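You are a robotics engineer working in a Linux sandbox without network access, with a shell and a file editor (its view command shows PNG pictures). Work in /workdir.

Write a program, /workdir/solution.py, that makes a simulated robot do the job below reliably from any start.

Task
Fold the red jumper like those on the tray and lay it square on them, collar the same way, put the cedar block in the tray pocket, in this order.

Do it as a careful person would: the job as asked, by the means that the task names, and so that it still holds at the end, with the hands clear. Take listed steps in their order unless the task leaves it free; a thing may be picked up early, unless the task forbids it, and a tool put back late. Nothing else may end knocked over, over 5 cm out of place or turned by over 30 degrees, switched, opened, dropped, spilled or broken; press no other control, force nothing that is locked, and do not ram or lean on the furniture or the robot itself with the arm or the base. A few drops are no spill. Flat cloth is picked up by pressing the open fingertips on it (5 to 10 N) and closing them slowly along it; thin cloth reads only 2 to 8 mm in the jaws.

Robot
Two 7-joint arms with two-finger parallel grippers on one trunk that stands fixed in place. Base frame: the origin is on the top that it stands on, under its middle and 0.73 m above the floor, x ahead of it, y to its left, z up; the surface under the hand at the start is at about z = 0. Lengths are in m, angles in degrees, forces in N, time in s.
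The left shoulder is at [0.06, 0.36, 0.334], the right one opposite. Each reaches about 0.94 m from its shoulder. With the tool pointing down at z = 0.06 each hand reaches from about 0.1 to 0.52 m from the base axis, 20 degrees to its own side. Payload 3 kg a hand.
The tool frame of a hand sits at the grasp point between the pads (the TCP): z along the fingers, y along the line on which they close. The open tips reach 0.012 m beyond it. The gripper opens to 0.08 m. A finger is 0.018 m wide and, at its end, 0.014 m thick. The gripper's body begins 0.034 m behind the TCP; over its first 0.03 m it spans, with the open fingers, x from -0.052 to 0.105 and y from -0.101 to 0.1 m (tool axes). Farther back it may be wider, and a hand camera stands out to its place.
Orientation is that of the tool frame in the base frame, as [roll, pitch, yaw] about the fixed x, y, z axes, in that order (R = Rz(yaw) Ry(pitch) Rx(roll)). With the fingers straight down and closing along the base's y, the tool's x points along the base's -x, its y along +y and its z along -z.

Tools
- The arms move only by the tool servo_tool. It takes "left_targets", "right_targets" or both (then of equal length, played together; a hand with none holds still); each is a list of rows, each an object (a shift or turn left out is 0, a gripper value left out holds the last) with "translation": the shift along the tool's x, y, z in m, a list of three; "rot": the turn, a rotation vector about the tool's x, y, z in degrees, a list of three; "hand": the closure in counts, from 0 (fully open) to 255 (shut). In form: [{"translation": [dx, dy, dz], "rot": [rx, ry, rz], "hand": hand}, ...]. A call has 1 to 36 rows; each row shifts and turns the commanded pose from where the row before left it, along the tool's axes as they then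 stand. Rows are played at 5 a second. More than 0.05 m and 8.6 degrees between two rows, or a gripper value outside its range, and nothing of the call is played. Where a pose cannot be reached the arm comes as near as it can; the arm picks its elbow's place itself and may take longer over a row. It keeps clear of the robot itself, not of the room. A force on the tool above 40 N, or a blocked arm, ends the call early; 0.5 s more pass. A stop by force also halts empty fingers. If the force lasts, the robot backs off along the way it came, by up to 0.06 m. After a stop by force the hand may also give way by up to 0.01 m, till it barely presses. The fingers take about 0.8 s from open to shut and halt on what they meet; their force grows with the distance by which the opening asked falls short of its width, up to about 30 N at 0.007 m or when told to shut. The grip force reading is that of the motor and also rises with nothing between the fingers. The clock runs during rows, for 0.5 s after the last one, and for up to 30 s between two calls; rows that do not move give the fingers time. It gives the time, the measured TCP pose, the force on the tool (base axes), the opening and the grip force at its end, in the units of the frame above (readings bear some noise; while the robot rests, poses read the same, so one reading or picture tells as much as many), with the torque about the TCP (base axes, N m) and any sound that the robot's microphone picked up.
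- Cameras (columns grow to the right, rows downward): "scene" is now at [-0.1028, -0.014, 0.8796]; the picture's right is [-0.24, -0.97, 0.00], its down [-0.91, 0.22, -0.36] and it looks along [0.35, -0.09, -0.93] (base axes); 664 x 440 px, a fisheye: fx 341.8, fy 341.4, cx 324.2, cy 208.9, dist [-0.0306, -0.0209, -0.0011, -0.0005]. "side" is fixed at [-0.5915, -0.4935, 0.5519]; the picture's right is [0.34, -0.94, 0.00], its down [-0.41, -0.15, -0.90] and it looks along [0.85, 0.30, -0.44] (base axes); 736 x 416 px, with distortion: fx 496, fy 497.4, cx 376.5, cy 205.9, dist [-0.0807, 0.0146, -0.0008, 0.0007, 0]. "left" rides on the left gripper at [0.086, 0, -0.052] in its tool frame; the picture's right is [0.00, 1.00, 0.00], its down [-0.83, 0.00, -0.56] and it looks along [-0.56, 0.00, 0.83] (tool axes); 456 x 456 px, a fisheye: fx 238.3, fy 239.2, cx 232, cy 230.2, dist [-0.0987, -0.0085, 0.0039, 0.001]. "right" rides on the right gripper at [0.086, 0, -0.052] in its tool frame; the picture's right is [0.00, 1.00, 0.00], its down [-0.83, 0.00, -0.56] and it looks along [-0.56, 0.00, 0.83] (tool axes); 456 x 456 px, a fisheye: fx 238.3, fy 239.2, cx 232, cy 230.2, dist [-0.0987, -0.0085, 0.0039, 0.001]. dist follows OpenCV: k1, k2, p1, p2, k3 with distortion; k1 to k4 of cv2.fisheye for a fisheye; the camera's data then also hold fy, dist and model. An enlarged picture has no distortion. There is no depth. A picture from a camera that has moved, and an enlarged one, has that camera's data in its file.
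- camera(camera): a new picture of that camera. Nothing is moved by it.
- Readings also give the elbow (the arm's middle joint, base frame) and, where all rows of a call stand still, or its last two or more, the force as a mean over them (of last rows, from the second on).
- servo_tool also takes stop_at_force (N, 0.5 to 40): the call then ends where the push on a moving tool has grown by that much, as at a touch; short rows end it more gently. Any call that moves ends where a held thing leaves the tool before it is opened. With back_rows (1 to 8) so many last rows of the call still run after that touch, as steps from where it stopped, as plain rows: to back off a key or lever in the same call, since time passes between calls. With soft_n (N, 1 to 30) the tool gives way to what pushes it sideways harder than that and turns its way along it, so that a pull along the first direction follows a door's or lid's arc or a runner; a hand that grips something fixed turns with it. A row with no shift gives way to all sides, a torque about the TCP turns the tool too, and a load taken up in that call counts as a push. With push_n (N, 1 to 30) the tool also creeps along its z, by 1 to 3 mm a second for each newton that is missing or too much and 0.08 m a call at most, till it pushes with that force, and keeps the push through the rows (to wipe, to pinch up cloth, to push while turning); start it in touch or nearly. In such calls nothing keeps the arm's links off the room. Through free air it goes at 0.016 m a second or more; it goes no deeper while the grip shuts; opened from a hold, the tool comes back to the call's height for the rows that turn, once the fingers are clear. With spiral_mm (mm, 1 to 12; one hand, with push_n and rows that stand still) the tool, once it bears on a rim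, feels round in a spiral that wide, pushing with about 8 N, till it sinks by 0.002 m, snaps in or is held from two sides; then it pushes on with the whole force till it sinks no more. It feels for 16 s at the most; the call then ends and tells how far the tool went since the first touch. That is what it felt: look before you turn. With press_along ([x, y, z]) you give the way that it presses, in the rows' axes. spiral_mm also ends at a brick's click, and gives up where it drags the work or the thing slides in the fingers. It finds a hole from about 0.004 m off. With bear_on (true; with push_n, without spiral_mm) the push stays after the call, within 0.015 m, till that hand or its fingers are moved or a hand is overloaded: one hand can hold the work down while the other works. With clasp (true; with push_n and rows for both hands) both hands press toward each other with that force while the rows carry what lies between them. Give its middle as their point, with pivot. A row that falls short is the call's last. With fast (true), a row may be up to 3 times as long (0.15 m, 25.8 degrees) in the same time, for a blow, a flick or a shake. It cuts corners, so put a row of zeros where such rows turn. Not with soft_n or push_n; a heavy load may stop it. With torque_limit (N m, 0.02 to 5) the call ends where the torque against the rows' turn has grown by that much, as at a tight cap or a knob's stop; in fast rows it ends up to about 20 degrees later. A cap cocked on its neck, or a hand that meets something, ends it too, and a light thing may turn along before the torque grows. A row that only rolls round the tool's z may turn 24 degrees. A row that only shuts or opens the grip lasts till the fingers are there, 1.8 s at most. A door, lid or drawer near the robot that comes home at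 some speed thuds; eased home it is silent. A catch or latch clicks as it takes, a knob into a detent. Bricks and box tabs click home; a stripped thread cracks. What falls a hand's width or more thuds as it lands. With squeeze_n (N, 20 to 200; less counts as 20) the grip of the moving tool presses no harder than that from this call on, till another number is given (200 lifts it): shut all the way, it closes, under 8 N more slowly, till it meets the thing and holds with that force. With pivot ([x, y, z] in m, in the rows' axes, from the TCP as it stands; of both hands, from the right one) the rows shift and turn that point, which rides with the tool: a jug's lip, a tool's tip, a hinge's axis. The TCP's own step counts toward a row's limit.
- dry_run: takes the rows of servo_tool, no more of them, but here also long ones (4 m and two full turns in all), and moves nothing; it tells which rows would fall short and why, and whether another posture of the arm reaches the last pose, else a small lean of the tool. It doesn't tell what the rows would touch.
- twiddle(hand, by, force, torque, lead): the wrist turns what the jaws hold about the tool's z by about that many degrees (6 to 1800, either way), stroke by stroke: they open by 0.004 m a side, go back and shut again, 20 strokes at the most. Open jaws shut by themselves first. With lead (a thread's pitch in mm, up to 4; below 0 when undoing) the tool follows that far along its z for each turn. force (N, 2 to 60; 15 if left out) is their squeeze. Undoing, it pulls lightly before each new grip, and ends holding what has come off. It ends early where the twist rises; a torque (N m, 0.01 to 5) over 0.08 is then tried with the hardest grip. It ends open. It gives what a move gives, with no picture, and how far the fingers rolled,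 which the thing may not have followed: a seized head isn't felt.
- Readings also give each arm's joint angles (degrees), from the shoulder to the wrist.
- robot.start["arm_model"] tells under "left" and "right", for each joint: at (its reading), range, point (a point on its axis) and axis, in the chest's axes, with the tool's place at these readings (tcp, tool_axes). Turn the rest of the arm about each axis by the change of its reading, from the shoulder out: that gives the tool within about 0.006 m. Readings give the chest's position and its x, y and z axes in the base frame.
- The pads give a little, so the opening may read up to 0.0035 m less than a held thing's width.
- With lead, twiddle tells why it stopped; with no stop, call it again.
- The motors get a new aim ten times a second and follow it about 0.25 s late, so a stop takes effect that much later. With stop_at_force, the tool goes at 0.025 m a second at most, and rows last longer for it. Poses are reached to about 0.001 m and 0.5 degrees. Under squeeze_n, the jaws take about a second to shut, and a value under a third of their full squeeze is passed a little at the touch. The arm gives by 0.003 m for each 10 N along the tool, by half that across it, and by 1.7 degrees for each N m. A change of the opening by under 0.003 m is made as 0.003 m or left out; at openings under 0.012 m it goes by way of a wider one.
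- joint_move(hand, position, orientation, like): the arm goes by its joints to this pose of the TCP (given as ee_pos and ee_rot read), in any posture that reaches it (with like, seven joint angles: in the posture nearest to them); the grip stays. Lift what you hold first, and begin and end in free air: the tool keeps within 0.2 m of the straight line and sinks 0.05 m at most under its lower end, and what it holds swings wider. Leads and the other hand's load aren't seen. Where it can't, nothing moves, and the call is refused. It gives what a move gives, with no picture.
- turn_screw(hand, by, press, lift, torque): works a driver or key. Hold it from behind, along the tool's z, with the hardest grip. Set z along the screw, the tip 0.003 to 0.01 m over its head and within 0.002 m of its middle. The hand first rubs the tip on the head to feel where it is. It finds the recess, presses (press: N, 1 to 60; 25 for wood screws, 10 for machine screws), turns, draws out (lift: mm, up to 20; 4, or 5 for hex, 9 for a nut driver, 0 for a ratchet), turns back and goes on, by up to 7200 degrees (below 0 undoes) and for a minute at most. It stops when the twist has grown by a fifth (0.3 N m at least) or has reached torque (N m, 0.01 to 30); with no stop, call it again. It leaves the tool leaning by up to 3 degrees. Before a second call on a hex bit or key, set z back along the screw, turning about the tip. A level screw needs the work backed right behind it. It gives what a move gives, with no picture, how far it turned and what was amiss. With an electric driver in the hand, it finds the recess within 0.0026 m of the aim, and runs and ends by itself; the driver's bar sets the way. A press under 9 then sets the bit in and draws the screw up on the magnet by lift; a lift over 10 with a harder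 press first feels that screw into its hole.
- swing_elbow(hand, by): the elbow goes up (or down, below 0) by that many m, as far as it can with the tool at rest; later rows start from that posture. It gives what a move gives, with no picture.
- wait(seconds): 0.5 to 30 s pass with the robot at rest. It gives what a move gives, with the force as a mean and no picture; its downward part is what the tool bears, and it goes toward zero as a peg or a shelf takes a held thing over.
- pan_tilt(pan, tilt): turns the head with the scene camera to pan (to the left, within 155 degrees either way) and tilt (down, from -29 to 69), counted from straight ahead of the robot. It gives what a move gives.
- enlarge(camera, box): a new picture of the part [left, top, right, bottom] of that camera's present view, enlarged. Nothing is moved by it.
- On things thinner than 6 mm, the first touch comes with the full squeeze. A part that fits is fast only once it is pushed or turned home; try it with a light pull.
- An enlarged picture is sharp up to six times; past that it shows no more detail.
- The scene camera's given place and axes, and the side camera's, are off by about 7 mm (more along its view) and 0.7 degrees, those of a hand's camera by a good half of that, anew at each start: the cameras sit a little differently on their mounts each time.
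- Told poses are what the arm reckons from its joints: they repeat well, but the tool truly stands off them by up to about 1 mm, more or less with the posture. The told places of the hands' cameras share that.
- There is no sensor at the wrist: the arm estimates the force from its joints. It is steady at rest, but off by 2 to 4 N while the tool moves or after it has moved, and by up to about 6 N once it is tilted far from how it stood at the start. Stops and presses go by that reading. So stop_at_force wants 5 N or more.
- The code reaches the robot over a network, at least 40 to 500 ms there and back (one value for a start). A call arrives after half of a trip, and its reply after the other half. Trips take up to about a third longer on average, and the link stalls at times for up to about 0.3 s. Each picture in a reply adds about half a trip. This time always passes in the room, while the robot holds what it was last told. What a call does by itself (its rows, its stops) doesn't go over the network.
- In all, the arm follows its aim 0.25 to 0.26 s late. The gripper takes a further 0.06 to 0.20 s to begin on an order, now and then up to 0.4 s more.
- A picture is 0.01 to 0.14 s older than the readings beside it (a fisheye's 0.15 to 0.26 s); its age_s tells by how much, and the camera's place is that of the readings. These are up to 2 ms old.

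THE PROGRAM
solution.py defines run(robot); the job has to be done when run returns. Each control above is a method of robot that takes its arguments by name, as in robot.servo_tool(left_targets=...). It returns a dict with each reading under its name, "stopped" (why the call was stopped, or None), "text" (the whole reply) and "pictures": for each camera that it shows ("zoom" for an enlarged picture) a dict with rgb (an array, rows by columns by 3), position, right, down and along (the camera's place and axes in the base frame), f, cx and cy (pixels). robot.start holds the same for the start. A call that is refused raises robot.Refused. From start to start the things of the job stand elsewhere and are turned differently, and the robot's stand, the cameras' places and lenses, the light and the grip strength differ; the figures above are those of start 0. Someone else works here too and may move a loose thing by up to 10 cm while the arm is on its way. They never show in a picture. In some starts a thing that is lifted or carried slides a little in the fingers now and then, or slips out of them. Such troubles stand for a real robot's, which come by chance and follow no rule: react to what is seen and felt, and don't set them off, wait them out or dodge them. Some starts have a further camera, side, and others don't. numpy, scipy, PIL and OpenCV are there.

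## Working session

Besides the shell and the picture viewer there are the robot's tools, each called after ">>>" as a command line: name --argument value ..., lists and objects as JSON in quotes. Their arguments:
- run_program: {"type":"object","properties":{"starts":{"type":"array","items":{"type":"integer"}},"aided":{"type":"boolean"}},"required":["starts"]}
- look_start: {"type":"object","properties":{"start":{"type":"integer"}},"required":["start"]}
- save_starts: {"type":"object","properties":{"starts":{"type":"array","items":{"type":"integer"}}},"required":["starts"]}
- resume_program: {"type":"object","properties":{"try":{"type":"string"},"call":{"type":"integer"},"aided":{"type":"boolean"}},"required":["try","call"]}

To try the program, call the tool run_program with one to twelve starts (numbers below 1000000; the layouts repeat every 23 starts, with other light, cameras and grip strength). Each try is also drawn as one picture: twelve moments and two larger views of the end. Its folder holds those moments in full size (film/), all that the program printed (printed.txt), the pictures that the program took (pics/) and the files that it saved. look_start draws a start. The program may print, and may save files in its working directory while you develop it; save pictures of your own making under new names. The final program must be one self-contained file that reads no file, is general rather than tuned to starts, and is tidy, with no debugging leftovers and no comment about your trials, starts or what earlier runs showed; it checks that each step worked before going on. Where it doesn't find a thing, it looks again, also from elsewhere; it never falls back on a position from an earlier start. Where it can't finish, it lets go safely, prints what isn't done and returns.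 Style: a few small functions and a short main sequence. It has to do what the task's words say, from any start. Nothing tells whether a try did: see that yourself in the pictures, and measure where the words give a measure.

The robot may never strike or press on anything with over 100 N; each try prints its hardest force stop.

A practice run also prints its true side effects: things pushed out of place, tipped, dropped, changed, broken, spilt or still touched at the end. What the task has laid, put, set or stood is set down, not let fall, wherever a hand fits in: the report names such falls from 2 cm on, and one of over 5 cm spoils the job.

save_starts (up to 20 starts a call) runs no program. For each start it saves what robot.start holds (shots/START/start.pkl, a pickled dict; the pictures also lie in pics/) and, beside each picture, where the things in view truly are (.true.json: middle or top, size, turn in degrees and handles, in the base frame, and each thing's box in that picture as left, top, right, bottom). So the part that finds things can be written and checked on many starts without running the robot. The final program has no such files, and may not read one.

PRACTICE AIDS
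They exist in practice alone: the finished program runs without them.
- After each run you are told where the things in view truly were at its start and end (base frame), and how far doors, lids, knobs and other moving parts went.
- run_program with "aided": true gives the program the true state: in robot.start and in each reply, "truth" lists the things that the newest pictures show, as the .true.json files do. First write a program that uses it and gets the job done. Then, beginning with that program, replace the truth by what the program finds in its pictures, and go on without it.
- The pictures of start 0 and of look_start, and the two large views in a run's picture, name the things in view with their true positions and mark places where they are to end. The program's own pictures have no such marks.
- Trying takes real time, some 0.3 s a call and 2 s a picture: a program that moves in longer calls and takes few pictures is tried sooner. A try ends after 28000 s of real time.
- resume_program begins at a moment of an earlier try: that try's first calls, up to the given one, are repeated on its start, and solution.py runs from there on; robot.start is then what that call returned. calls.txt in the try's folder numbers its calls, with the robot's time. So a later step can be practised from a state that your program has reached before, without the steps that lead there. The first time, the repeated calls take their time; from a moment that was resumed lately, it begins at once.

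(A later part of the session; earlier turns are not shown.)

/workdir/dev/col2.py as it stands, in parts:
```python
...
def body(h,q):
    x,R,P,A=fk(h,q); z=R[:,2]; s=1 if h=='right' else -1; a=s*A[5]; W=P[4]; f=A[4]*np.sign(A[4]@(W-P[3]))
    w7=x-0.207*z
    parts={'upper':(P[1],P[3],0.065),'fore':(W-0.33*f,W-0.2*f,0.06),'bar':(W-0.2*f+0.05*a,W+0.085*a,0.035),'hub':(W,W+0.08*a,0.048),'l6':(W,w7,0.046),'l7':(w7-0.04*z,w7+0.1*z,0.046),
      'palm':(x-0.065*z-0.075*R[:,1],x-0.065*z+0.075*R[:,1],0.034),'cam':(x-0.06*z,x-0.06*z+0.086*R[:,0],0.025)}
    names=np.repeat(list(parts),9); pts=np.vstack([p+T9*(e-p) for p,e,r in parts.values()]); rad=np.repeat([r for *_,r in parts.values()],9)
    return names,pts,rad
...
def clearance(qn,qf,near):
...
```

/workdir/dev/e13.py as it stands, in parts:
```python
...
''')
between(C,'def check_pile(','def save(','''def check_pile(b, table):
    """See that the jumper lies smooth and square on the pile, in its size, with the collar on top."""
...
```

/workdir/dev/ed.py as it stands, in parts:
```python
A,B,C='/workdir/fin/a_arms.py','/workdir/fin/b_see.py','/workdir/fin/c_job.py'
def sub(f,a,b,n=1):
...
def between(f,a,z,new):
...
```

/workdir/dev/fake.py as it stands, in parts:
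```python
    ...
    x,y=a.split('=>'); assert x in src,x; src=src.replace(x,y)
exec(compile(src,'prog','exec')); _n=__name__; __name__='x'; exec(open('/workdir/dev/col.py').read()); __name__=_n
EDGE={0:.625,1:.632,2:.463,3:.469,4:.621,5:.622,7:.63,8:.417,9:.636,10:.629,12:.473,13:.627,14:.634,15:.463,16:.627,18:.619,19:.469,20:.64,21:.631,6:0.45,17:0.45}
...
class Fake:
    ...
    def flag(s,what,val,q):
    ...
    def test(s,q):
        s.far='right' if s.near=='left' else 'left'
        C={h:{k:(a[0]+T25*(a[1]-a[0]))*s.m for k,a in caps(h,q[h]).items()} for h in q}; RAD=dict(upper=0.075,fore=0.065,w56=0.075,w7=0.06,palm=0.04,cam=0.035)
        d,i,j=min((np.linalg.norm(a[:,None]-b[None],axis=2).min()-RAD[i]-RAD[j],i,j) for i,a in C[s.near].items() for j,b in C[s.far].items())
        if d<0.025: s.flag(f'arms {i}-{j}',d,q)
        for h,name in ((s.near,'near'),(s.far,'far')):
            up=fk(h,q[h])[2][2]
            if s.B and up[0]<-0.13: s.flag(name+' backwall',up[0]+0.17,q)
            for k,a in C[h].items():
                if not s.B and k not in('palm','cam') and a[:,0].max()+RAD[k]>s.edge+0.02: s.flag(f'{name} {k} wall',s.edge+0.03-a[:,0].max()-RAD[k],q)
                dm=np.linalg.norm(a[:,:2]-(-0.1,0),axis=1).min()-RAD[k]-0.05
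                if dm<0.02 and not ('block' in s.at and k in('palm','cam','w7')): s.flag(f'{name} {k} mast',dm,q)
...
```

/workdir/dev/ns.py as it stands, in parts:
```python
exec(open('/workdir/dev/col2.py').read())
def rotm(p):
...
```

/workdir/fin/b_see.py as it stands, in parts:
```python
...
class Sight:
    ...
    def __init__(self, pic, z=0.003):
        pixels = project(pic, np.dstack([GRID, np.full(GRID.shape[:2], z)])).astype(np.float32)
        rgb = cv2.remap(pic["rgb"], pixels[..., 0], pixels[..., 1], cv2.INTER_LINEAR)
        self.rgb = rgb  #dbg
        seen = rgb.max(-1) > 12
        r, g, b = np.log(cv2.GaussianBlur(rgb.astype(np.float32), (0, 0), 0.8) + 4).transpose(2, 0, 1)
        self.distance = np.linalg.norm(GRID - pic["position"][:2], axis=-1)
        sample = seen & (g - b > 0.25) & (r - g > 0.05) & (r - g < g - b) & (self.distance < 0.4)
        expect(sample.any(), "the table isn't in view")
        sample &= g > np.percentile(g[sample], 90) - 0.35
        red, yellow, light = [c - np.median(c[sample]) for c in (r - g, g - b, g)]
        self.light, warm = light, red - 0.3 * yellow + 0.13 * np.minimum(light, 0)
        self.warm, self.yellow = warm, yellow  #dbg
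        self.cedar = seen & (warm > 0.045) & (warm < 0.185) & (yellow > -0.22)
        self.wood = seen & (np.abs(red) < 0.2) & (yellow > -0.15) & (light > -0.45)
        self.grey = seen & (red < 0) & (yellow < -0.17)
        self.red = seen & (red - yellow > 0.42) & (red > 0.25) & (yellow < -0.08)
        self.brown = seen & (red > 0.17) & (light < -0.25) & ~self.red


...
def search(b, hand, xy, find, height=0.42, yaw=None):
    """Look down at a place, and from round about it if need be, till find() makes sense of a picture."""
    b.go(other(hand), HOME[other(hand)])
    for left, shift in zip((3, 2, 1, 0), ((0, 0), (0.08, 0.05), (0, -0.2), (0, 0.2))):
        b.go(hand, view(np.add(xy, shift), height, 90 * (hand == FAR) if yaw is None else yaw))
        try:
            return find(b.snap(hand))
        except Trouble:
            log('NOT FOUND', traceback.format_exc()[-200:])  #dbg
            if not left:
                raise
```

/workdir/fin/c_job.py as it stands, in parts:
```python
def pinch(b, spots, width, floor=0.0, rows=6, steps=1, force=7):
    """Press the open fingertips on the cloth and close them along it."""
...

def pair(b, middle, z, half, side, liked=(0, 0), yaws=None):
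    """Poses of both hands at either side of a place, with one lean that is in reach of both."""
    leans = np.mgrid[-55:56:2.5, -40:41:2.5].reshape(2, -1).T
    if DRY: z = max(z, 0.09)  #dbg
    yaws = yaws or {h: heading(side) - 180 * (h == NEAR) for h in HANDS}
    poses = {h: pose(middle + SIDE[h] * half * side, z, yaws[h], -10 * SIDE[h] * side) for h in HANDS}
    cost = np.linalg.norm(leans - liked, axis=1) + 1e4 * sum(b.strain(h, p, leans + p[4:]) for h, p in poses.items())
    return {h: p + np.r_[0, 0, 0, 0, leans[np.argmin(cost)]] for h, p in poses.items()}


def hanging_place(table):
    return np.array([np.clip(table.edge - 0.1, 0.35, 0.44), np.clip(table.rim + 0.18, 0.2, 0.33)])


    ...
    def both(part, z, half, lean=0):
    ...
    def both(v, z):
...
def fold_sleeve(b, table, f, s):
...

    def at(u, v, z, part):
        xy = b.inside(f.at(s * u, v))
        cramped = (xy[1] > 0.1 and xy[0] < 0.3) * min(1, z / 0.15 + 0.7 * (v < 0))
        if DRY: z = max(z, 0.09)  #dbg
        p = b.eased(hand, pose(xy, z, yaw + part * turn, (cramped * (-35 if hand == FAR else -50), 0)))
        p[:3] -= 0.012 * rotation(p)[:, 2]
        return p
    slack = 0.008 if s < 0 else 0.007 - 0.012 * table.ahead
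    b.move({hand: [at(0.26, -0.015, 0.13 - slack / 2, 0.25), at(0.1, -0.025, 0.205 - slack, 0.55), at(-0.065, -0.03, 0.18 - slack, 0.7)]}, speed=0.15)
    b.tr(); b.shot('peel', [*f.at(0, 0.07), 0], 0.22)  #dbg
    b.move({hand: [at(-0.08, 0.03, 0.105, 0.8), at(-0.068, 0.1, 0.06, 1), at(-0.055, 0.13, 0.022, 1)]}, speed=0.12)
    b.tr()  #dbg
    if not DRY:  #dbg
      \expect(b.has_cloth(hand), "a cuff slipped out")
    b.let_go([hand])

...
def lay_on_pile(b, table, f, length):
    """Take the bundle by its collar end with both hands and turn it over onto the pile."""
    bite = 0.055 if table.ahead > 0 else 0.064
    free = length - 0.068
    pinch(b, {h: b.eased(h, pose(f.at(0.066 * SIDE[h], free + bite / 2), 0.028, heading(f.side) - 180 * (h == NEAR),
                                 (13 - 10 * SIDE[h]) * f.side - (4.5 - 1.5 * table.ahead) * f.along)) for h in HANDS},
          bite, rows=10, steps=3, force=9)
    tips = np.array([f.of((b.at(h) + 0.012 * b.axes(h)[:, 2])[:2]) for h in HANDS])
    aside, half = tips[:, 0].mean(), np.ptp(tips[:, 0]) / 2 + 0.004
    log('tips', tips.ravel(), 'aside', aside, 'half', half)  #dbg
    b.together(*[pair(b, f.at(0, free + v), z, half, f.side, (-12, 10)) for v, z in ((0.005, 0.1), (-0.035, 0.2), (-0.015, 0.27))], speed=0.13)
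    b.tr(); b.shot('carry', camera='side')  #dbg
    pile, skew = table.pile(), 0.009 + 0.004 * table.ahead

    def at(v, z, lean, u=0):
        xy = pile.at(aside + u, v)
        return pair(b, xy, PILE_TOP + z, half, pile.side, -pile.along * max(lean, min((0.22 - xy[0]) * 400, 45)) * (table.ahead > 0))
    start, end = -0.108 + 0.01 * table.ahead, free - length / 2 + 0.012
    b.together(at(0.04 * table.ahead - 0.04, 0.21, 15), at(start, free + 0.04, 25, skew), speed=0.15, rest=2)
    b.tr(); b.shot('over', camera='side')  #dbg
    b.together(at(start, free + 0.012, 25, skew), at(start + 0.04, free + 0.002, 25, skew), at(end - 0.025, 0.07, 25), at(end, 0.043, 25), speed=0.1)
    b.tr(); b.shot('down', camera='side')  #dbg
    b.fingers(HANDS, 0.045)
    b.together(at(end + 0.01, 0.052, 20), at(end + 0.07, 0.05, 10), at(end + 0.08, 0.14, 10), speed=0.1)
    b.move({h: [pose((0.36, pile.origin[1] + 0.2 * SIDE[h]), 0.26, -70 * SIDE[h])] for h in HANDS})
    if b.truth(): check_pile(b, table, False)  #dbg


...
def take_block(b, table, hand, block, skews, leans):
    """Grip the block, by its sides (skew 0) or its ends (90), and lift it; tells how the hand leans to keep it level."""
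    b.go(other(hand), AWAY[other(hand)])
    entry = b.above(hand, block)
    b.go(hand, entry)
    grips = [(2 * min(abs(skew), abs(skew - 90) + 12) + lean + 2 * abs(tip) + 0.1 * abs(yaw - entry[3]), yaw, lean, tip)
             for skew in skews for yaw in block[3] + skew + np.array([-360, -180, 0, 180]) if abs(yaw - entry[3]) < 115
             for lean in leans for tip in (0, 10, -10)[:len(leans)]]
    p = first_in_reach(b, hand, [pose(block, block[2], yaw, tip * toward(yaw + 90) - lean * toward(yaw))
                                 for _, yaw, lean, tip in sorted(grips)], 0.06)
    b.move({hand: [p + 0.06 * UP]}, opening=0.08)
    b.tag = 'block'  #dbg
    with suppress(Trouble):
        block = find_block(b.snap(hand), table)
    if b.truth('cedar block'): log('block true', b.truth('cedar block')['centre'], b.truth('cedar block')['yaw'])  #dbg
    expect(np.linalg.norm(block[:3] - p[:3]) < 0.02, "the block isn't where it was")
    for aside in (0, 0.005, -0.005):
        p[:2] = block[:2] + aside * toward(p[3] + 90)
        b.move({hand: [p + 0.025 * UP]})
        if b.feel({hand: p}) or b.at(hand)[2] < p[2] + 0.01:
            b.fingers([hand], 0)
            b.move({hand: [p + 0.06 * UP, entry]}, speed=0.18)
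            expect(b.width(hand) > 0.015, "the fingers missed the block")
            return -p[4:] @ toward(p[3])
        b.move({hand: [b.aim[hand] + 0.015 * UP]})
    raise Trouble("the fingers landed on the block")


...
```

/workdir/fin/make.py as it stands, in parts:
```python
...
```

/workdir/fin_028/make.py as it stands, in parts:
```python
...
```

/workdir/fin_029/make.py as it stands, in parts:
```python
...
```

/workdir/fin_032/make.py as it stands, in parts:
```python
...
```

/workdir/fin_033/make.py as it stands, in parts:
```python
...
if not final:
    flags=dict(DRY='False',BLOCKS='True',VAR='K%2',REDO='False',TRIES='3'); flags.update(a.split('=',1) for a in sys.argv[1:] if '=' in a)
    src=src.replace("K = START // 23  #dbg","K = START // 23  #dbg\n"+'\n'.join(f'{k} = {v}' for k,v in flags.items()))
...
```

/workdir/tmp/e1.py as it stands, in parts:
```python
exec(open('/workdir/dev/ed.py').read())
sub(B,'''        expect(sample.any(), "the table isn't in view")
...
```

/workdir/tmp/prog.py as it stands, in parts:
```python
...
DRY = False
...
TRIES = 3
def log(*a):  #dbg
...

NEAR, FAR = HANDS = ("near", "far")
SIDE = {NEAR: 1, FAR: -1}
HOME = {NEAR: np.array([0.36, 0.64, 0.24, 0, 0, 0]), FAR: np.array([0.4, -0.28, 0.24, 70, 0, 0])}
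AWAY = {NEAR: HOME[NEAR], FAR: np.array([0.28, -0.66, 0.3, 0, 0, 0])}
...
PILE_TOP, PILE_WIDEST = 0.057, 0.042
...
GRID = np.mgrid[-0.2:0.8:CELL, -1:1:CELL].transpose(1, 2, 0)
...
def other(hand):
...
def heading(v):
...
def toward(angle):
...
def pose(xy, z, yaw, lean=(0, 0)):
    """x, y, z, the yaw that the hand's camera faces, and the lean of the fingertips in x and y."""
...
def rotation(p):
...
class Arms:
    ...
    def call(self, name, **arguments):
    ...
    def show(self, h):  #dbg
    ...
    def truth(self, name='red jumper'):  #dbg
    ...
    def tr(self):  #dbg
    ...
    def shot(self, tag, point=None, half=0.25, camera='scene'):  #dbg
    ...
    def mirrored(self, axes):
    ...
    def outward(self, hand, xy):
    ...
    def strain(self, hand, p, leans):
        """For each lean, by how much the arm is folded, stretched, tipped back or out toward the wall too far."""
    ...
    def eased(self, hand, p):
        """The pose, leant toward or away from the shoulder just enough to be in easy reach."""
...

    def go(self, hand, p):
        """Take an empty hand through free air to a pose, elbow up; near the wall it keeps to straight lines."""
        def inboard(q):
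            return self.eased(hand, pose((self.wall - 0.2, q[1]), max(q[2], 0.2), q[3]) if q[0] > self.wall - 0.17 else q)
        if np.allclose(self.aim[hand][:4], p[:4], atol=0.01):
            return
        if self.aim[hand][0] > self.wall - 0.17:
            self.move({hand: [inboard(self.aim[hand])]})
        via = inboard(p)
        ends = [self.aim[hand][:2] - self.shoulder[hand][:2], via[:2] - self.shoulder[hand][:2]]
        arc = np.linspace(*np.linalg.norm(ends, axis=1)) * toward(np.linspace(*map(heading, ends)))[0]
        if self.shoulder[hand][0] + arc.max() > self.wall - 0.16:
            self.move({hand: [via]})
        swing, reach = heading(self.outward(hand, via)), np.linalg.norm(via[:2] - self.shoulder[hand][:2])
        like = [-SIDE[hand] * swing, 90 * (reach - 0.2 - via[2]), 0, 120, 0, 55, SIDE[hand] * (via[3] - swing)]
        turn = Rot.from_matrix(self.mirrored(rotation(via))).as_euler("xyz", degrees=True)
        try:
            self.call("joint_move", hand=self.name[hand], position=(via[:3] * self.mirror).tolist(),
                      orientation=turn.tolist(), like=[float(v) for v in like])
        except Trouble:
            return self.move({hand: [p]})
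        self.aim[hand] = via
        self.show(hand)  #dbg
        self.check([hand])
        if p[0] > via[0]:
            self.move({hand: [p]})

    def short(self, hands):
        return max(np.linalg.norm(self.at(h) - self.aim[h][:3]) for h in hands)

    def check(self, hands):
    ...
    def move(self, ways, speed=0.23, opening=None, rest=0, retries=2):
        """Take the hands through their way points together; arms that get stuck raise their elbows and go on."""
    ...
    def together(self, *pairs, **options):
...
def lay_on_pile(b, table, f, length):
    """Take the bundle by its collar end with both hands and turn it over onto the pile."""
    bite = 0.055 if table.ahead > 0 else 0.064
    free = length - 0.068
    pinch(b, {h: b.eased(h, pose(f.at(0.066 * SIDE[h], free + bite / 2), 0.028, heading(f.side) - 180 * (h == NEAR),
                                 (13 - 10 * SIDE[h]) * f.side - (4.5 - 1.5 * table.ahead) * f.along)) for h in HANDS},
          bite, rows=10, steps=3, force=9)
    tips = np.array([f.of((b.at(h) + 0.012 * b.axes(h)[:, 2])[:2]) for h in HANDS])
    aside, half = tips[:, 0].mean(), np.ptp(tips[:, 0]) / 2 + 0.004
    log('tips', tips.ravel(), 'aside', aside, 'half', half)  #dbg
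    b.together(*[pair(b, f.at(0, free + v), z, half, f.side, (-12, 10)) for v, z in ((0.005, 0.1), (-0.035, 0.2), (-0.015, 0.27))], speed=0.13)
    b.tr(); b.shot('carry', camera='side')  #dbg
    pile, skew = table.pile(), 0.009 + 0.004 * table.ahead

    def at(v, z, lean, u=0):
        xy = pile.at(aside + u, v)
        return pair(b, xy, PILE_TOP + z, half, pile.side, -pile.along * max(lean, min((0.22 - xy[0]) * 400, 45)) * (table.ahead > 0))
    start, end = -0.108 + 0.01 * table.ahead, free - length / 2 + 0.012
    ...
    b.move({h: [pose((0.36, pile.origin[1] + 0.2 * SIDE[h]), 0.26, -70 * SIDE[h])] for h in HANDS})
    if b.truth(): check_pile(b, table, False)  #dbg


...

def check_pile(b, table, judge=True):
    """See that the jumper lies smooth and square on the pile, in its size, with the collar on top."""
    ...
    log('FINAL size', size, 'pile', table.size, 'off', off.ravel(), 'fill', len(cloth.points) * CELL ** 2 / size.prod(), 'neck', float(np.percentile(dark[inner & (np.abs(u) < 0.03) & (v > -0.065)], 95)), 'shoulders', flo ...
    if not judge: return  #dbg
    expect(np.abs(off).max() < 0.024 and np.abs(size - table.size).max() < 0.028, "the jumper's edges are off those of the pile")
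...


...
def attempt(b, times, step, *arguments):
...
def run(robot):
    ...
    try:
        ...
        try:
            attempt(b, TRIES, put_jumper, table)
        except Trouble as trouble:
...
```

```bash
cd /workdir; cat > tmp/e2.py <<'EOF'
exec(open('/workdir/dev/ed.py').read())
sub(B,"(self.distance < 0.4)\n","(self.distance < 0.4) & (GRID[..., 0] < 0.4)\n")
sub('/workdir/dev/col2.py',"parts={'upper'","parts={'sh':(P[1]-0.07*A[1],P[1]+0.07*A[1],0.06),'upper'")
F='/workdir/dev/fake.py'
sub(F,"exec(open('/workdir/dev/col.py').read());","exec(open('/workdir/dev/col.py').read()); exec(open('/workdir/dev/col2.py').read());")
between(F,"        d,i,j=min((np","        for h,name in","        d,i,j=clearance(q[s.near],q[s.far],s.near)\n        if d<0.045: s.flag(f'arms {i}-{j}',d-0.028,q)\n")
EOF
python3 tmp/e2.py; export OMP_NUM_THREADS=1; python3 fin/make.py tmp DRY=True; time python3 dev/fake.py all > tmp/f.txt 2>&1; python3 dev/fs.py
```

```text
987 lines
Not done: the right hand can't get there with the block  0  | 19B
level_hem:729 arms sh-hub 0.012 [[0.49, 0.72, 0.12], [0.31, 0.28, 0.12]] | 18A
fold_sleeve:752/search:554 arms sh-hub -0.001 [[0.36, 0.64, 0.24], [0.34, 0.33, 0.12]] | 17B 6B 8B 2B 15B
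fold_sleeve:770 arms sh-palm -0.035 [[0.36, 0.64, 0.24], [0.2, 0.29, 0.19]] | 17B 6B 2B 15B 19B 3B 12B 8B
fold_sleeve:772 arms sh-palm -0.011 [[0.36, 0.64, 0.24], [0.21, 0.34, 0.17]] | 17B 6B 15B 2B 8B 19B 3B 12B
fold_sleeve:772 arms sh-hub -0.029 [[0.36, 0.64, 0.24], [0.22, 0.28, 0.12]] | 8B 17B 6B 15B 2B 19B 3B 12B
fold_sleeve:776 arms sh-hub -0.001 [[0.36, 0.64, 0.24], [0.34, 0.33, 0.12]] | 17B 6B 8B 2B 15B
lay_on_pile:796/pinch:568 arms hub-l7 0.001 [[0.38, 0.45, 0.12], [0.38, 0.31, 0.12]] | 18A 4A 5A 0A 11A 22A 10A 13A 7A 1A 21A 14A 9A 20A
lay_on_pile:796/pinch:568 arms hub-hub -0.001 [[0.32, 0.27, 0.12], [0.32, 0.13, 0.12]] | 8B 12B 3B 19B 2B 15B
lay_on_pile:796/pinch:570 arms hub-l7 0.006 [[0.38, 0.45, 0.09], [0.38, 0.31, 0.09]] | 18A 4A 5A 0A 11A 22A 13A 10A
lay_on_pile:796/pinch:570 arms hub-hub -0.011 [[0.32, 0.27, 0.02], [0.32, 0.13, 0.02]] | 8B 12B 19B 3B 2B 15B
lay_on_pile:796/pinch:571 arms hub-hub -0.011 [[0.32, 0.27, 0.02], [0.32, 0.13, 0.02]] | 8B 12B
lay_on_pile:802 arms hub-hub -0.015 [[0.31, 0.27, 0.06], [0.31, 0.13, 0.06]] | 8B 15B 12B 19B 2B 3B 17B 6B 14A 20A 9A 0A 10A 11A 13A 1A 21A 22A 7A
lay_on_pile:802 arms hub-l7 0.003 [[0.43, 0.45, 0.27], [0.43, 0.31, 0.27]] | 0A 10A 11A 13A 14A 18A 1A 21A 22A 4A 5A 7A 9A 20A
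lay_on_pile:810 arms hub-l7 0.004 [[0.43, 0.42, 0.27], [0.42, 0.29, 0.27]] | 10A 14A 21A 13A 18A 0A 1A 22A 4A 5A 7A 9A 11A 20A
lay_on_pile:810 arms hub-hub -0.031 [[0.07, 0.07, 0.2], [0.08, -0.06, 0.2]] | 9A 0A 14A 13A 20A 7A 5A 11A 1A 22A 4A 21A 15B 12B 2B 6B 8B 17B 18A 19B 3B 10A
lay_on_pile:810 SWING near 0.0 [[0.09, -0.0, 0.2], [0.13, -0.13, 0.2]] | 0A
lay_on_pile:812 arms hub-hub -0.036 [[0.07, 0.07, 0.18], [0.08, -0.06, 0.18]] | 9A 7A 0A 5A 14A 8B 13A 20A 1A 21A 22A 18A 4A 11A 12B 19B 6B 17B 3B 10A 2B 15B
lay_on_pile:812 arms hub-l7 0.006 [[0.19, 0.03, 0.17], [0.13, -0.09, 0.17]] | 10A 18A
lay_on_pile:814 arms hub-hub -0.031 [[0.22, 0.08, 0.1], [0.23, -0.06, 0.1]] | 7A 0A 5A 9A 13A 14A 1A 21A 22A 8B 18A 4A 12B 19B 6B 20A 17B 10A 2B 3B 11A 15B
lay_on_pile:815 arms hub-hub -0.033 [[0.2, -0.01, 0.11], [0.22, -0.14, 0.11]] | 15B 2B 5A 7A 9A 13A 8B 14A 1A 22A 0A 19B 21A 17B 4A 12B 6B 18A 3B 20A 10A 11A
lay_on_pile:815 arms hub-l7 -0.016 [[0.26, 0.02, 0.11], [0.25, -0.11, 0.11]] | 3B 12B
lay_on_pile:815 SWING far 0.0 [[0.18, -0.06, 0.2], [0.17, -0.19, 0.2]] | 8B
lay_on_pile:815 SWING near 0.0 [[0.19, -0.01, 0.2], [0.21, -0.14, 0.2]] | 15B
lay_on_pile:816 SWING near 0.0 [[0.36, 0.12, 0.26], [0.36, -0.28, 0.26]] | 12B 13A 14A 17B 19B 21A 22A 2B 3B 5A 6B 7A 8B 9A
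park_block:925/set_block:909 arms hub-sh 0.006 [[0.36, -0.35, 0.12], [0.28, -0.66, 0.3]] | 8B
park_block:925/set_block:915 arms hub-sh 0.006 [[0.36, -0.35, 0.12], [0.28, -0.66, 0.3]] | 8B
park_block:925/set_block:916 arms hub-sh 0.009 [[0.36, -0.35, 0.16], [0.28, -0.66, 0.3]] | 8B
pocket_block:937/take_block:888 arms hub-sh 0.006 [[0.36, -0.35, 0.13], [0.28, -0.66, 0.3]] | 8B
pocket_block:937/take_block:899 arms hub-sh 0.006 [[0.36, -0.35, 0.13], [0.28, -0.66, 0.3]] | 8B
pocket_block:939/set_block:909 arms hub-sh -0.008 [[0.29, -0.28, 0.19], [0.28, -0.66, 0.3]] | 8B
pocket_block:939/set_block:909 arms palm-sh -0.006 [[0.21, -0.21, 0.18], [0.28, -0.66, 0.3]] | 8B
face_jumper:949/search:554 SWING far 0.0 [[0.4, 0.45, 0.29], [0.4, -0.28, 0.24]] | 13A
face_jumper:949/search:554 near backwall -0.013 [[0.34, 0.4, 0.3], [0.48, 0.09, 0.32]] | 19B
face_jumper:949/search:556 near backwall -0.013 [[0.34, 0.4, 0.3], [0.4, -0.28, 0.24]] | 19B
real	0m55.526s
user	1m46.195s
sys	0m0.364s
```

```bash
cd /workdir; cat > tmp/e3.py <<'EOF'
exec(open('/workdir/dev/ed.py').read())
between(A,"HOME = {","UP = ","HOME = {NEAR: np.array([0.44, 0.58, 0.3, 0, 0, 0]), FAR: np.array([0.28, -0.66, 0.3, 0, 0, 0])}\n")
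sub(C,"AWAY[other(hand)]","HOME[other(hand)]")
between(A,"    def go(self","    def short(self",'''    def swing(self, hand, p):
        """Take the arm by its joints to a pose, elbow up, or in a straight line if that is refused."""
        bearing, reach = heading(self.outward(hand, p)), np.linalg.norm(p[:2] - self.shoulder[hand][:2])
        like = [-SIDE[hand] * bearing, 90 * (reach - 0.2 - p[2]), 0, 120, 0, 55, SIDE[hand] * (p[3] - bearing)]
        turn = Rot.from_matrix(self.mirrored(rotation(p))).as_euler("xyz", degrees=True)
        try:
            self.call("joint_move", hand=self.name[hand], position=(p[:3] * self.mirror).tolist(),
                      orientation=turn.tolist(), like=[float(v) for v in like])
        except Trouble:
            return self.move({hand: [p]})
        self.aim[hand] = p
        self.show(hand)  #dbg
        self.check([hand])

    def go(self, hand, p):
        """Take an empty hand through free air to a pose; the arm draws in to swing past the wall."""
        def inboard(q):
            return self.eased(hand, pose((self.wall - 0.2, q[1]), max(q[2], 0.2), q[3]) if q[0] > self.wall - 0.17 else q)
        if np.allclose(self.aim[hand][:4], p[:4], atol=0.01):
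            return
        if self.aim[hand][0] > self.wall - 0.17:
            with suppress(Trouble):
                self.move({hand: [inboard(self.aim[hand])]})
        ends, foot = np.array([self.aim[hand], inboard(p)]), self.shoulder[hand][:2]
        radii, bearings = np.linalg.norm(ends[:, :2] - foot, axis=1), heading((ends[:, :2] - foot).T)
        if foot[0] + (np.linspace(*radii) * toward(np.linspace(*bearings))[0]).max() > self.wall - 0.14:
            for q in ends[radii > 0.45]:
                self.swing(hand, self.eased(hand, pose(foot + 0.4 * self.outward(hand, q), max(q[2], 0.24), q[3])))
        self.swing(hand, ends[1])
        if p[0] > ends[1, 0]:
            self.move({hand: [p]})

''')
between(C,"def pair(","def hanging_place",'''def pair(b, middle, z, half, side, liked=(0, 0), yaws=None):
    """Poses of both hands at either side of a place, wrists apart, with one lean that is in reach of both."""
    leans, tilt = np.mgrid[-55:56:2.5, -40:41:2.5].reshape(2, -1).T, np.interp(half, (0.075, 0.11), (17, 10))
    if DRY: z = max(z, 0.09)  #dbg
    yaws = yaws or {h: heading(side) - 180 * (h == NEAR) for h in HANDS}
    poses = {h: pose(middle + SIDE[h] * half * side, z, yaws[h], -tilt * SIDE[h] * side) for h in HANDS}
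    cost = np.linalg.norm((leans - liked) * (1, 2.5), axis=1) + 1e4 * sum(b.strain(h, p, leans + p[4:]) for h, p in poses.items())
    return {h: p + np.r_[0, 0, 0, 0, leans[np.argmin(cost)]] for h, p in poses.items()}


''')
sub(C,"slack = 0.008 if s < 0 else 0.007 - 0.012 * table.ahead","slack = 0 if s < 0 else -0.003 - 0.006 * table.ahead")
between(C,"    pinch(b, {h: b.eased(h, pose(f.at(0.066","    tips = np.array",'''    pinch(b, pair(b, f.at(0, free + bite / 2), 0.028, 0.068, f.side, (1.5 * table.ahead - 4.5) * f.along), bite, rows=10, steps=3, force=9)
''')
between(C,"    b.together(*[pair(b, f.at(0, free + v)","    b.tr(); b.shot('over'",'''    b.together(*[pair(b, f.at(0, free + v), z, half, f.side, (-12, 0)) for v, z in ((0.005, 0.1), (-0.025, 0.21))], speed=0.13)
    b.tr(); b.shot('carry', camera='side')  #dbg
    pile = table.pile()

    def at(v, z, lean):
        xy = pile.at(aside, v)
        return pair(b, xy, PILE_TOP + z, half, pile.side, -pile.along * max(lean, min((0.22 - xy[0]) * 400, 45)) * (table.ahead > 0))
    start, end = (-0.095, 0.015) if table.ahead > 0 else (-0.132, 0.001)
    end += free - length / 2
    b.together(at(0.04 * table.ahead - 0.04, 0.21, 15), at(start, free + 0.04, 25), speed=0.15, rest=2)
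''')
sub(C,"at(start, free + 0.012, 25, skew), at(start + 0.04, free + 0.002, 25, skew)","at(start, free + 0.012, 25), at(start + 0.04, free + 0.002, 25)")
EOF
python3 tmp/e3.py; export OMP_NUM_THREADS=1; python3 fin/make.py tmp DRY=True; time python3 dev/fake.py all > tmp/f.txt 2>&1; python3 dev/fs.py; grep == tmp/f.txt | head -30
```

```text
990 lines
level_hem:733 arms sh-hub 0.012 [[0.49, 0.72, 0.12], [0.31, 0.28, 0.12]] | 18A
fold_sleeve:756/search:558 arms sh-hub 0.001 [[0.44, 0.58, 0.3], [0.31, 0.25, 0.12]] | 8B 17B 6B
fold_sleeve:774 arms sh-palm -0.03 [[0.44, 0.58, 0.3], [0.2, 0.29, 0.2]] | 17B 6B 2B 15B 19B 3B 8B 12B
fold_sleeve:776 arms sh-palm -0.008 [[0.44, 0.58, 0.3], [0.21, 0.27, 0.17]] | 8B 17B 6B 15B 12B 2B 3B 19B
fold_sleeve:776 arms sh-hub -0.023 [[0.44, 0.58, 0.3], [0.22, 0.28, 0.12]] | 8B 17B 6B 15B 2B 19B 3B 12B
fold_sleeve:780 arms sh-hub 0.001 [[0.44, 0.58, 0.3], [0.31, 0.25, 0.12]] | 8B 17B 6B
lay_on_pile:800/pinch:574 arms hub-hub 0.009 [[0.32, 0.27, 0.04], [0.32, 0.13, 0.04]] | 8B
lay_on_pile:800/pinch:575 arms hub-hub 0.009 [[0.32, 0.27, 0.02], [0.32, 0.13, 0.02]] | 8B
lay_on_pile:804 arms hub-hub 0.007 [[0.31, 0.27, 0.04], [0.31, 0.13, 0.04]] | 8B
lay_on_pile:813 arms hub-hub -0.02 [[0.08, 0.06, 0.2], [0.08, -0.08, 0.2]] | 9A 7A 20A 1A
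lay_on_pile:815 arms hub-hub -0.027 [[0.08, 0.06, 0.18], [0.08, -0.08, 0.18]] | 9A 17B 6B 7A 15B 22A 2B 5A 19B 13A 12B 21A 4A 14A 20A 3B 0A 1A 18A 10A 11A 8B
lay_on_pile:817 arms hub-hub -0.018 [[0.31, 0.03, 0.1], [0.31, -0.11, 0.1]] | 17B 6B 7A 9A 15B 22A 2B 5A 19B 13A 12B 21A 4A 14A 20A 3B 0A 1A 18A 10A 11A 8B
lay_on_pile:818 arms hub-hub -0.019 [[0.28, 0.06, 0.11], [0.28, -0.08, 0.11]] | 9A 7A 5A 22A 17B 4A 13A 14A 21A 6B 19B 2B 12B 3B 1A 0A 18A 8B 11A 10A 20A 15B
park_block:928/set_block:912 arms hub-sh 0.006 [[0.36, -0.35, 0.12], [0.28, -0.66, 0.3]] | 8B
park_block:928/set_block:918 arms hub-sh 0.006 [[0.36, -0.35, 0.12], [0.28, -0.66, 0.3]] | 8B
park_block:928/set_block:919 arms hub-sh 0.009 [[0.36, -0.35, 0.16], [0.28, -0.66, 0.3]] | 8B
pocket_block:940/take_block:891 arms hub-sh 0.006 [[0.36, -0.35, 0.13], [0.28, -0.66, 0.3]] | 8B
pocket_block:940/take_block:902 arms hub-sh 0.006 [[0.36, -0.35, 0.13], [0.28, -0.66, 0.3]] | 8B
pocket_block:942/set_block:912 arms hub-sh -0.008 [[0.29, -0.28, 0.19], [0.28, -0.66, 0.3]] | 8B
pocket_block:942/set_block:912 arms palm-sh -0.006 [[0.21, -0.21, 0.18], [0.28, -0.66, 0.3]] | 8B
face_jumper:952/search:558 near backwall -0.013 [[0.34, 0.4, 0.3], [0.48, 0.09, 0.32]] | 19B
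face_jumper:952/search:560 near backwall -0.013 [[0.34, 0.4, 0.3], [0.28, -0.66, 0.3]] | 19B
== 0 A t=295 pile [ 0.21 -0.04] 21
== 1 A t=293 pile [ 0.19 -0.09] -0
== 4 A t=292 pile [ 0.22 -0.06] -1
== 5 A t=296 pile [0.21 0.02] 3
== 7 A t=294 pile [0.19 0.01] 2
== 9 A t=289 pile [ 0.17 -0.01] 1
== 10 A t=295 pile [ 0.21 -0.07] -26
== 11 A t=294 pile [ 0.21 -0.11] 20
== 13 A t=294 pile [0.21 0.04] -7
== 14 A t=302 pile [0.22 0.06] -12
== 16 A t=256 pile [0.22 0.08] -12
== 18 A t=294 pile [ 0.2  -0.09] -21
== 20 A t=293 pile [ 0.2 -0.1] 15
== 21 A t=296 pile [0.21 0.01] -13
== 22 A t=292 pile [ 0.2  -0.03] 3
== 2 B t=265 pile [ 0.32 -0.04] -174
== 3 B t=263 pile [ 0.29 -0.05] 173
== 6 B t=265 pile [ 0.33 -0.05] 176
== 8 B t=266 pile [ 0.29 -0.13] 178
== 12 B t=266 pile [ 0.31 -0.08] 175
== 15 B t=263 pile [ 0.31 -0.06] -170
== 17 B t=261 pile [ 0.33 -0.04] 178
== 19 B t=262 pile [ 0.29 -0.05] 177
real	0m52.882s
user	1m40.814s
sys	0m0.280s
```

```bash
cd /workdir; grep -A8 "== 16" tmp/f.txt; grep -B3 "== 16" tmp/f.txt | cut -c1-200; grep -v "^ \|^==" tmp/f.txt; cat > dev/gaps.py <<'EOF'
# gaps.py RUN : arm-arm gap after each two-handed call of lay_on_pile
import sys,re,glob,os
exec(open('/workdir/dev/col2.py').read())
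for d in sorted(glob.glob(f'/workdir/runs/{sys.argv[1]}_start*')):
    n=int(d.split('start')[1]); near='left' if n%23 in (2,3,6,8,12,15,17,19) else 'right'; q={}; out=[]; on=False; worst=(9,)
    for l in open(d+'/log.txt'):
        if l.startswith('package'): on=True
        if l.startswith('FINAL'): on=False
        m=re.match(r'\s+(near|far) (\[.*?\]).* q (\[.*?\])',l)
        if m:
            q[m[1]]=eval(m[3])
            if len(q)==2 and m[1]=='far':
                g=clearance(q['near'],q['far'],near)
                if on and g[0]<0.1: out.append(f'{g[0]:.3f}')
                if not on and g[0]<worst[0]: worst=(round(g[0],3),*g[1:],m[2])
    print(n,near[0],' '.join(out[:16]),'| else',*worst)
EOF
python3 dev/gaps.py 033
```

```text
== 16 A t=256 pile [0.22 0.08] -12
== 18 A t=294 pile [ 0.2  -0.09] -21
  level_hem:733 arms sh-hub 0.012 [[0.49, 0.72, 0.12], [0.31, 0.28, 0.12]]
  lay_on_pile:815 arms hub-hub -0.001 [[0.26, -0.04, 0.1], [0.21, -0.17, 0.1]]
  lay_on_pile:817 arms hub-hub -0.001 [[0.26, -0.04, 0.1], [0.21, -0.17, 0.1]]
  lay_on_pile:818 arms hub-hub -0.000 [[0.27, -0.04, 0.11], [0.22, -0.17, 0.11]]
== 20 A t=293 pile [ 0.2 -0.1] 15
  lay_on_pile:813 arms hub-hub 0.010 [[0.09, -0.06, 0.2], [0.12, -0.19, 0.2]]
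  lay_on_pile:815 arms hub-hub -0.007 [[0.21, -0.03, 0.1], [0.25, -0.16, 0.1]]
  lay_on_pile:815 arms hub-hub -0.007 [[0.27, 0.12, 0.1], [0.24, -0.01, 0.1]]
  lay_on_pile:817 arms hub-hub -0.007 [[0.27, 0.12, 0.1], [0.24, -0.01, 0.1]]
  lay_on_pile:818 arms hub-hub -0.010 [[0.34, 0.11, 0.11], [0.31, -0.03, 0.11]]
== 16 A t=256 pile [0.22 0.08] -12
140 l 0.032 0.013 0.010 0.008 0.008 0.003 0.072 0.041 0.067 0.067 0.068 | else 0.015 sh palm [0.214 0.34  0.177]
142 r 0.052 0.042 0.001 0.001 0.001 -0.003 0.001 0.001 -0.003 -0.003 -0.003 -0.003 -0.003 -0.003 -0.003 | else 0.02 sh hub [0.294 0.264 0.109]
146 l 0.030 0.023 0.027 0.028 0.025 0.021 0.073 0.011 0.010 0.010 0.030 | else 0.033 sh palm [0.202 0.251 0.18 ]
150 l 0.024 0.011 0.015 0.006 0.006 0.009 0.031 0.038 0.017 0.017 0.038 | else 0.024 sh palm [0.228 0.292 0.178]
153 l 0.029 0.016 0.009 0.011 0.009 0.007 0.030 0.040 0.026 0.019 0.070 | else 0.008 sh palm [0.216 0.336 0.179]
157 l 0.033 0.012 0.008 0.010 0.010 0.015 0.036 0.034 0.014 0.015 0.049 | else 0.012 sh palm [0.221 0.331 0.18 ]
158 r 0.031 0.036 0.011 0.009 0.004 -0.001 0.003 0.006 0.010 0.052 0.012 0.009 0.010 0.075 0.073 | else 0.083 sh hub [0.279 0.262 0.109]
164 l  | else -0.005 sh palm [0.202 0.248 0.192]
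167 l 0.031 0.008 0.009 0.011 0.011 0.009 0.035 0.029 0.017 0.017 0.045 | else 0.007 l7 hub [ 0.4  -0.28  0.24]
168 r  | else 0.112 sh palm [0.27  0.113 0.342]
174 r  | else 0.077 sh bar [0.429 0.342 0.11 ]
178 l 0.021 0.011 0.002 0.001 0.001 0.010 0.013 0.010 0.097 0.099 0.084 0.097 | else 0.026 sh palm [0.23  0.329 0.179]
```

```bash
cd /workdir; export OMP_NUM_THREADS=1; V=1 python3 dev/fake.py 16 2>&1 | tail -12 | cut -c1-220; for h in "0.45, 0.46, 0.42" "0.45, 0.4, 0.5"; do echo $h; F="fold_sl|search" python3 dev/fake.py 2,8,17,3 "0.44, 0.58, 0.3=>$h"; done
```

```text
joint park_block:926/take_block:885 [0.27 0.19 0.2 ] [ 40 -32   0 169   0  53  13] [ 0.28 -0.66  0.3 ] [-54 -29   0 153   0  57 -54]
servo park_block:926/take_block:891 [-0.    0.18  0.08] [150  -9 -41 174 -18  43   1] [ 0.28 -0.66  0.3 ] [-54 -29   0 153   0  57 -54]
servo park_block:926/take_block:899 [-0.    0.18  0.04] [159   4 -44 174  -5  30  -8] [ 0.28 -0.66  0.3 ] [-54 -29   0 153   0  57 -54]
servo park_block:926/take_block:900 [-0.    0.19  0.02] [156  13 -34 174  13  21 -19] [ 0.28 -0.66  0.3 ] [-54 -29   0 153   0  57 -54]
servo park_block:926/take_block:901 [-0.    0.19  0.02] [156  13 -34 174  13  21 -19] [ 0.28 -0.66  0.3 ] [-54 -29   0 153   0  57 -54]
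servo park_block:926/take_block:902 [0.27 0.19 0.2 ] [ 87 -48 -55 167 -40  65  44] [ 0.28 -0.66  0.3 ] [-54 -29   0 153   0  57 -54]
servo  [0.27 0.19 0.2 ] [ 87 -48 -55 167 -40  65  44] [ 0.28 -0.66  0.3 ] [-54 -29   0 153   0  57 -54]
servo  [0.33 0.41 0.06] [  69  -53 -100  165  -87   62   22] [ 0.28 -0.66  0.3 ] [-54 -29   0 153   0  57 -54]
servo  [0.33 0.41 0.02] [  77  -55 -111  162  -95   60   26] [ 0.28 -0.66  0.3 ] [-54 -29   0 153   0  57 -54]
servo  [0.33 0.41 0.02] [  77  -55 -111  162  -95   60   26] [ 0.28 -0.66  0.3 ] [-54 -29   0 153   0  57 -54]
servo  [0.33 0.41 0.2 ] [ 47 -62 -65 165 -52  76  39] [ 0.28 -0.66  0.3 ] [-54 -29   0 153   0  57 -54]
Not done: the right hand can't get there with the block
0.45, 0.46, 0.42
== 2 B t=266 pile [ 0.32 -0.04] -174
  fold_sleeve:774 arms sh-palm -0.010 [[0.45, 0.46, 0.42], [0.21, 0.29, 0.2]]
== 8 B t=266 pile [ 0.29 -0.13] 178
  fold_sleeve:774 arms sh-palm -0.006 [[0.45, 0.46, 0.42], [0.2, 0.26, 0.19]]
  fold_sleeve:776 arms sh-palm 0.003 [[0.45, 0.46, 0.42], [0.21, 0.27, 0.17]]
  fold_sleeve:776 arms sh-hub -0.009 [[0.45, 0.46, 0.42], [0.22, 0.28, 0.12]]
  fold_sleeve:780 arms sh-hub 0.011 [[0.45, 0.46, 0.42], [0.31, 0.25, 0.12]]
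  fold_sleeve:756/search:558 arms sh-hub 0.011 [[0.45, 0.46, 0.42], [0.31, 0.25, 0.12]]
== 17 B t=261 pile [ 0.33 -0.04] 178
  fold_sleeve:774 arms sh-palm -0.014 [[0.45, 0.46, 0.42], [0.2, 0.29, 0.2]]
  fold_sleeve:776 arms sh-hub 0.006 [[0.45, 0.46, 0.42], [0.3, 0.35, 0.08]]
== 3 B t=264 pile [ 0.29 -0.05] 173
  fold_sleeve:774 arms sh-palm -0.003 [[0.45, 0.46, 0.42], [0.21, 0.28, 0.2]]
0.45, 0.4, 0.5
== 2 B t=266 pile [ 0.32 -0.04] -174
  fold_sleeve:774 arms sh-palm 0.000 [[0.45, 0.4, 0.5], [0.21, 0.29, 0.2]]
  fold_sleeve:774 arms upper-palm 0.004 [[0.45, 0.4, 0.5], [0.2, 0.35, 0.19]]
== 8 B t=266 pile [ 0.29 -0.13] 178
  fold_sleeve:774 arms sh-palm 0.003 [[0.45, 0.4, 0.5], [0.2, 0.26, 0.19]]
  fold_sleeve:776 arms sh-palm 0.011 [[0.45, 0.4, 0.5], [0.21, 0.27, 0.17]]
  fold_sleeve:776 arms sh-hub 0.000 [[0.45, 0.4, 0.5], [0.22, 0.28, 0.12]]
== 17 B t=261 pile [ 0.33 -0.04] 178
  fold_sleeve:774 arms sh-palm -0.004 [[0.45, 0.4, 0.5], [0.2, 0.29, 0.2]]
== 3 B t=264 pile [ 0.29 -0.05] 173
  fold_sleeve:774 arms sh-palm 0.006 [[0.45, 0.4, 0.5], [0.21, 0.28, 0.2]]
```

```bash
cd /workdir; grep -l "can't get there" runs/0{29,30,31,32,33}_start*/log.txt; for s in runs/032_start* runs/029_start*; do n=${s##*start}; echo -n "$s L$((n%23)): "; grep -c dry_run $s/log.txt | tr '\n' ' '; grep "^chosen" $s/log.txt | cut -c1-90 | head -2 | tr '\n' ' '; echo; done
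```

```text
runs/032_start100 L8: 3 chosen near [ 0.338  0.053  0.02  35.538 -0.     0.   ] chosen near [ 0.353  0.132  0.02  31.43  -0.     0.   ] 
runs/032_start20 L20: 2 chosen near [   0.01     0.167    0.02  -138.013   18.582   16.724] chosen near [  0.38   -0.29    0.02    0.476 -24.999  -0.208] 
runs/032_start23 L0: 14 chosen near [   0.002    0.123    0.02  -128.66     6.247    7.809] chosen near [  0.38   -0.223   0.02  -34.846  -8.207   5.714] 
runs/032_start29 L6: 3 chosen near [  0.407   0.184   0.02  -90.      0.      0.   ] chosen near [  0.431   0.12    0.02  -92.726   0.      0.   ] 
runs/032_start33 L10: 2 chosen near [   0.03     0.133    0.02  -135.      10.607   10.607] chosen near [  0.38   -0.35    0.02   26.259 -13.452  -6.637] 
runs/032_start39 L16: 2 chosen near [  -0.015    0.186    0.02  -124.992   14.337   20.481] chosen near [  0.38   -0.194   0.02  -27.157 -22.244  11.411] 
runs/032_start42 L19: 4 chosen near [  0.374   0.154   0.02  -83.66    0.      0.   ] chosen near [  0.363   0.123   0.02  -90.      0.      0.   ] 
runs/032_start61 L15: 2 chosen near [  0.375   0.128   0.02  -90.      0.      0.   ] chosen near [  0.38   -0.283   0.02  -34.331  -0.      0.   ] 
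runs/032_start67 L21: 7 chosen near [  -0.009    0.188    0.02  -137.121   18.32    17.011] chosen near [   0.044    0.192    0.02  -113.199   21.009   23.635] 
runs/032_start73 L4: 2 chosen near [ -0.003   0.118   0.02  -84.806  -0.905   9.959] chosen near [  0.38   -0.298   0.02  -35.49   -8.142   5.806] 
runs/032_start81 L12: 2 chosen near [   0.367    0.16     0.02  -101.31     0.       0.   ] chosen near [  0.38   -0.325   0.02  -30.429  -0.      0.   ] 
runs/032_start82 L13: 2 chosen near [ -0.006   0.109   0.02  -94.764   0.415   4.983] chosen near [  0.38   -0.215   0.02  -36.492  -4.02    2.974] 
runs/029_start0 L0: 14 chosen near [   0.005    0.123    0.02  -128.157    6.178    7.863] chosen near [  0.38   -0.222   0.02  -34.922  -8.199   5.725] 
runs/029_start101 L9: 2 chosen near [  0.025   0.147   0.02  -90.     -0.     20.   ] chosen near [  0.38   -0.246   0.02  -32.074 -16.947  10.62 ] 
runs/029_start109 L17: 2 chosen near [  0.372   0.139   0.02  -14.036   0.      0.   ] chosen near [  0.38   -0.271   0.02  -32.985  -0.      0.   ] 
runs/029_start129 L14: 2 chosen near [   0.031    0.174    0.02  -123.69    13.868   20.801] chosen near [  0.38   -0.208   0.02  -28.731 -21.922  12.017] 
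runs/029_start2 L2: 2 chosen near [ 0.408  0.176  0.02  60.945 -0.     0.   ] chosen near [  0.38   -0.269   0.02  -28.465  -0.      0.   ] 
runs/029_start24 L1: 3 chosen near [  0.009   0.158   0.02   -7.595 -34.693   4.626] chosen near [  0.093   0.164   0.02   -8.531 -29.668   4.45 ] 
runs/029_start26 L3: 2 chosen near [ 0.375  0.137  0.02  20.556 -0.     0.   ] chosen near [  0.38   -0.296   0.02  -33.257  -0.      0.   ] 
runs/029_start51 L5: 2 chosen near [  0.002   0.188   0.02  -80.134  -5.14   29.556] chosen near [  0.38   -0.203   0.02  -26.85  -26.766  13.55 ] 
runs/029_start54 L8: 2 chosen near [ 0.345  0.059  0.02  35.311 -0.     0.   ] chosen near [  0.364  -0.35    0.02  -41.506  -0.      0.   ] 
runs/029_start76 L7: 2 chosen near [ -0.004   0.145   0.02  -90.     10.     15.   ] chosen near [  0.38   -0.218   0.02  -32.276 -12.682   8.01 ] 
runs/029_start84 L15: 3 chosen near [  0.373   0.126   0.02  -94.574   0.      0.   ] chosen near [  0.346   0.216   0.02  -96.843   0.      0.   ] 
runs/029_start87 L18: 2 chosen near [  -0.001    0.189    0.02  -116.565   11.18    22.361] chosen near [  0.38   -0.35    0.02   33.347 -20.884 -13.743] grep: runs/030_start*/log.txt: No such file or directory
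grep: runs/031_start*/log.txt: No such file or directory
```

```bash
cd /workdir; cat > tmp/e4.py <<'EOF'
exec(open('/workdir/dev/ed.py').read())
sub(A,"0.44, 0.58, 0.3, 0","0.45, 0.43, 0.45, 0")
sub(C,"def check_pile(b, table, judge=True):","def check_pile(b, table):")
sub(C,"    if not judge: return  #dbg","    if getattr(b, 'peek', 0): return  #dbg")
sub(C,"    if b.truth(): check_pile(b, table, False)  #dbg","    if b.truth() and PEEK: b.peek = 1; check_pile(b, table); b.peek = 0  #dbg")
sub(C,"            attempt(b, TRIES, put_jumper, table)","            if True: attempt(b, TRIES, put_jumper, table)  #dbg\n            else:  #dbg\n              \\attempt(b, 3, put_jumper, table)")
sub('/workdir/fin/make.py',"TRIES='3'","TRIES='3',PEEK='False'")
EOF
python3 tmp/e4.py; export OMP_NUM_THREADS=1; python3 fin/make.py final tmp; python3 -m pyflakes tmp/prog.py 2>&1 | head; python3 - <<'EOF'
import ast,builtins
src=open('/workdir/tmp/prog.py').read(); t=ast.parse(src)
names={n.id for n in ast.walk(t) if isinstance(n,ast.Name) and isinstance(n.ctx,ast.Load)}
defs={n.id for n in ast.walk(t) if isinstance(n,ast.Name) and isinstance(n.ctx,ast.Store)}|{n.name for n in ast.walk(t) if isinstance(n,(ast.FunctionDef,ast.ClassDef))}|{n.arg for n in ast.walk(t) if isinstance(n,ast.arg)}|{(a.asname or a.name) for n in ast.walk(t) if isinstance(n,(ast.Import,ast.ImportFrom)) for a in n.names}|{n.name for n in ast.walk(t) if isinstance(n,ast.ExceptHandler)}
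print('undefined',names-defs-set(dir(builtins)),'unused',defs-names)
EOF
python3 fin/make.py tmp DRY=True; python3 dev/fake.py all > tmp/f.txt 2>&1; python3 dev/fs.py | grep -v "lay_on_pile\|_block"; grep == tmp/f.txt | cut -d' ' -f2-4 | tr '\n' ';'
```

```text
870 lines
python3.13: No module named pyflakes
undefined set() unused {'feel', 'mirrored', 'body', 'run', 'strain', 'let_go', 'together', '__init__', 'shoulders_show', 'go', 'face', None, 'outward', 'lines', 'has_cloth', 'measured', 'clear', 'on_pile', 'path', 'fingers', 'call', 'stance', 'eased', 'inside', 'cuff', 'play', 'put_down', 'mind_elbow', 'ground', 'snap', 'move', '_', 'of', 'in_pocket', 'reaches', 'swing', 'check'}
992 lines
Not done: the right hand can't get there with the block  0  | 19B
level_hem:734 arms sh-hub 0.012 [[0.49, 0.72, 0.12], [0.31, 0.28, 0.12]] | 18A
fold_sleeve:775 arms sh-palm -0.009 [[0.45, 0.43, 0.45], [0.2, 0.29, 0.2]] | 17B 6B 15B 2B 8B 19B 3B 12B
fold_sleeve:777 arms sh-hub -0.005 [[0.45, 0.43, 0.45], [0.22, 0.28, 0.12]] | 8B 6B 17B
fold_sleeve:777 arms sh-palm 0.007 [[0.45, 0.43, 0.45], [0.21, 0.27, 0.17]] | 8B
face_jumper:953/search:559 near backwall -0.013 [[0.34, 0.4, 0.3], [0.48, 0.09, 0.32]] | 19B
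face_jumper:953/search:561 near backwall -0.013 [[0.34, 0.4, 0.3], [0.28, -0.66, 0.3]] | 19B
0 A t=296;1 A t=293;4 A t=292;5 A t=296;7 A t=294;9 A t=289;10 A t=295;11 A t=294;13 A t=294;14 A t=303;16 A t=256;18 A t=295;20 A t=293;21 A t=296;22 A t=292;2 B t=266;3 B t=264;6 B t=265;8 B t=266;12 B t=266;15 B t=263;17 B t=261;19 B t=263;
```

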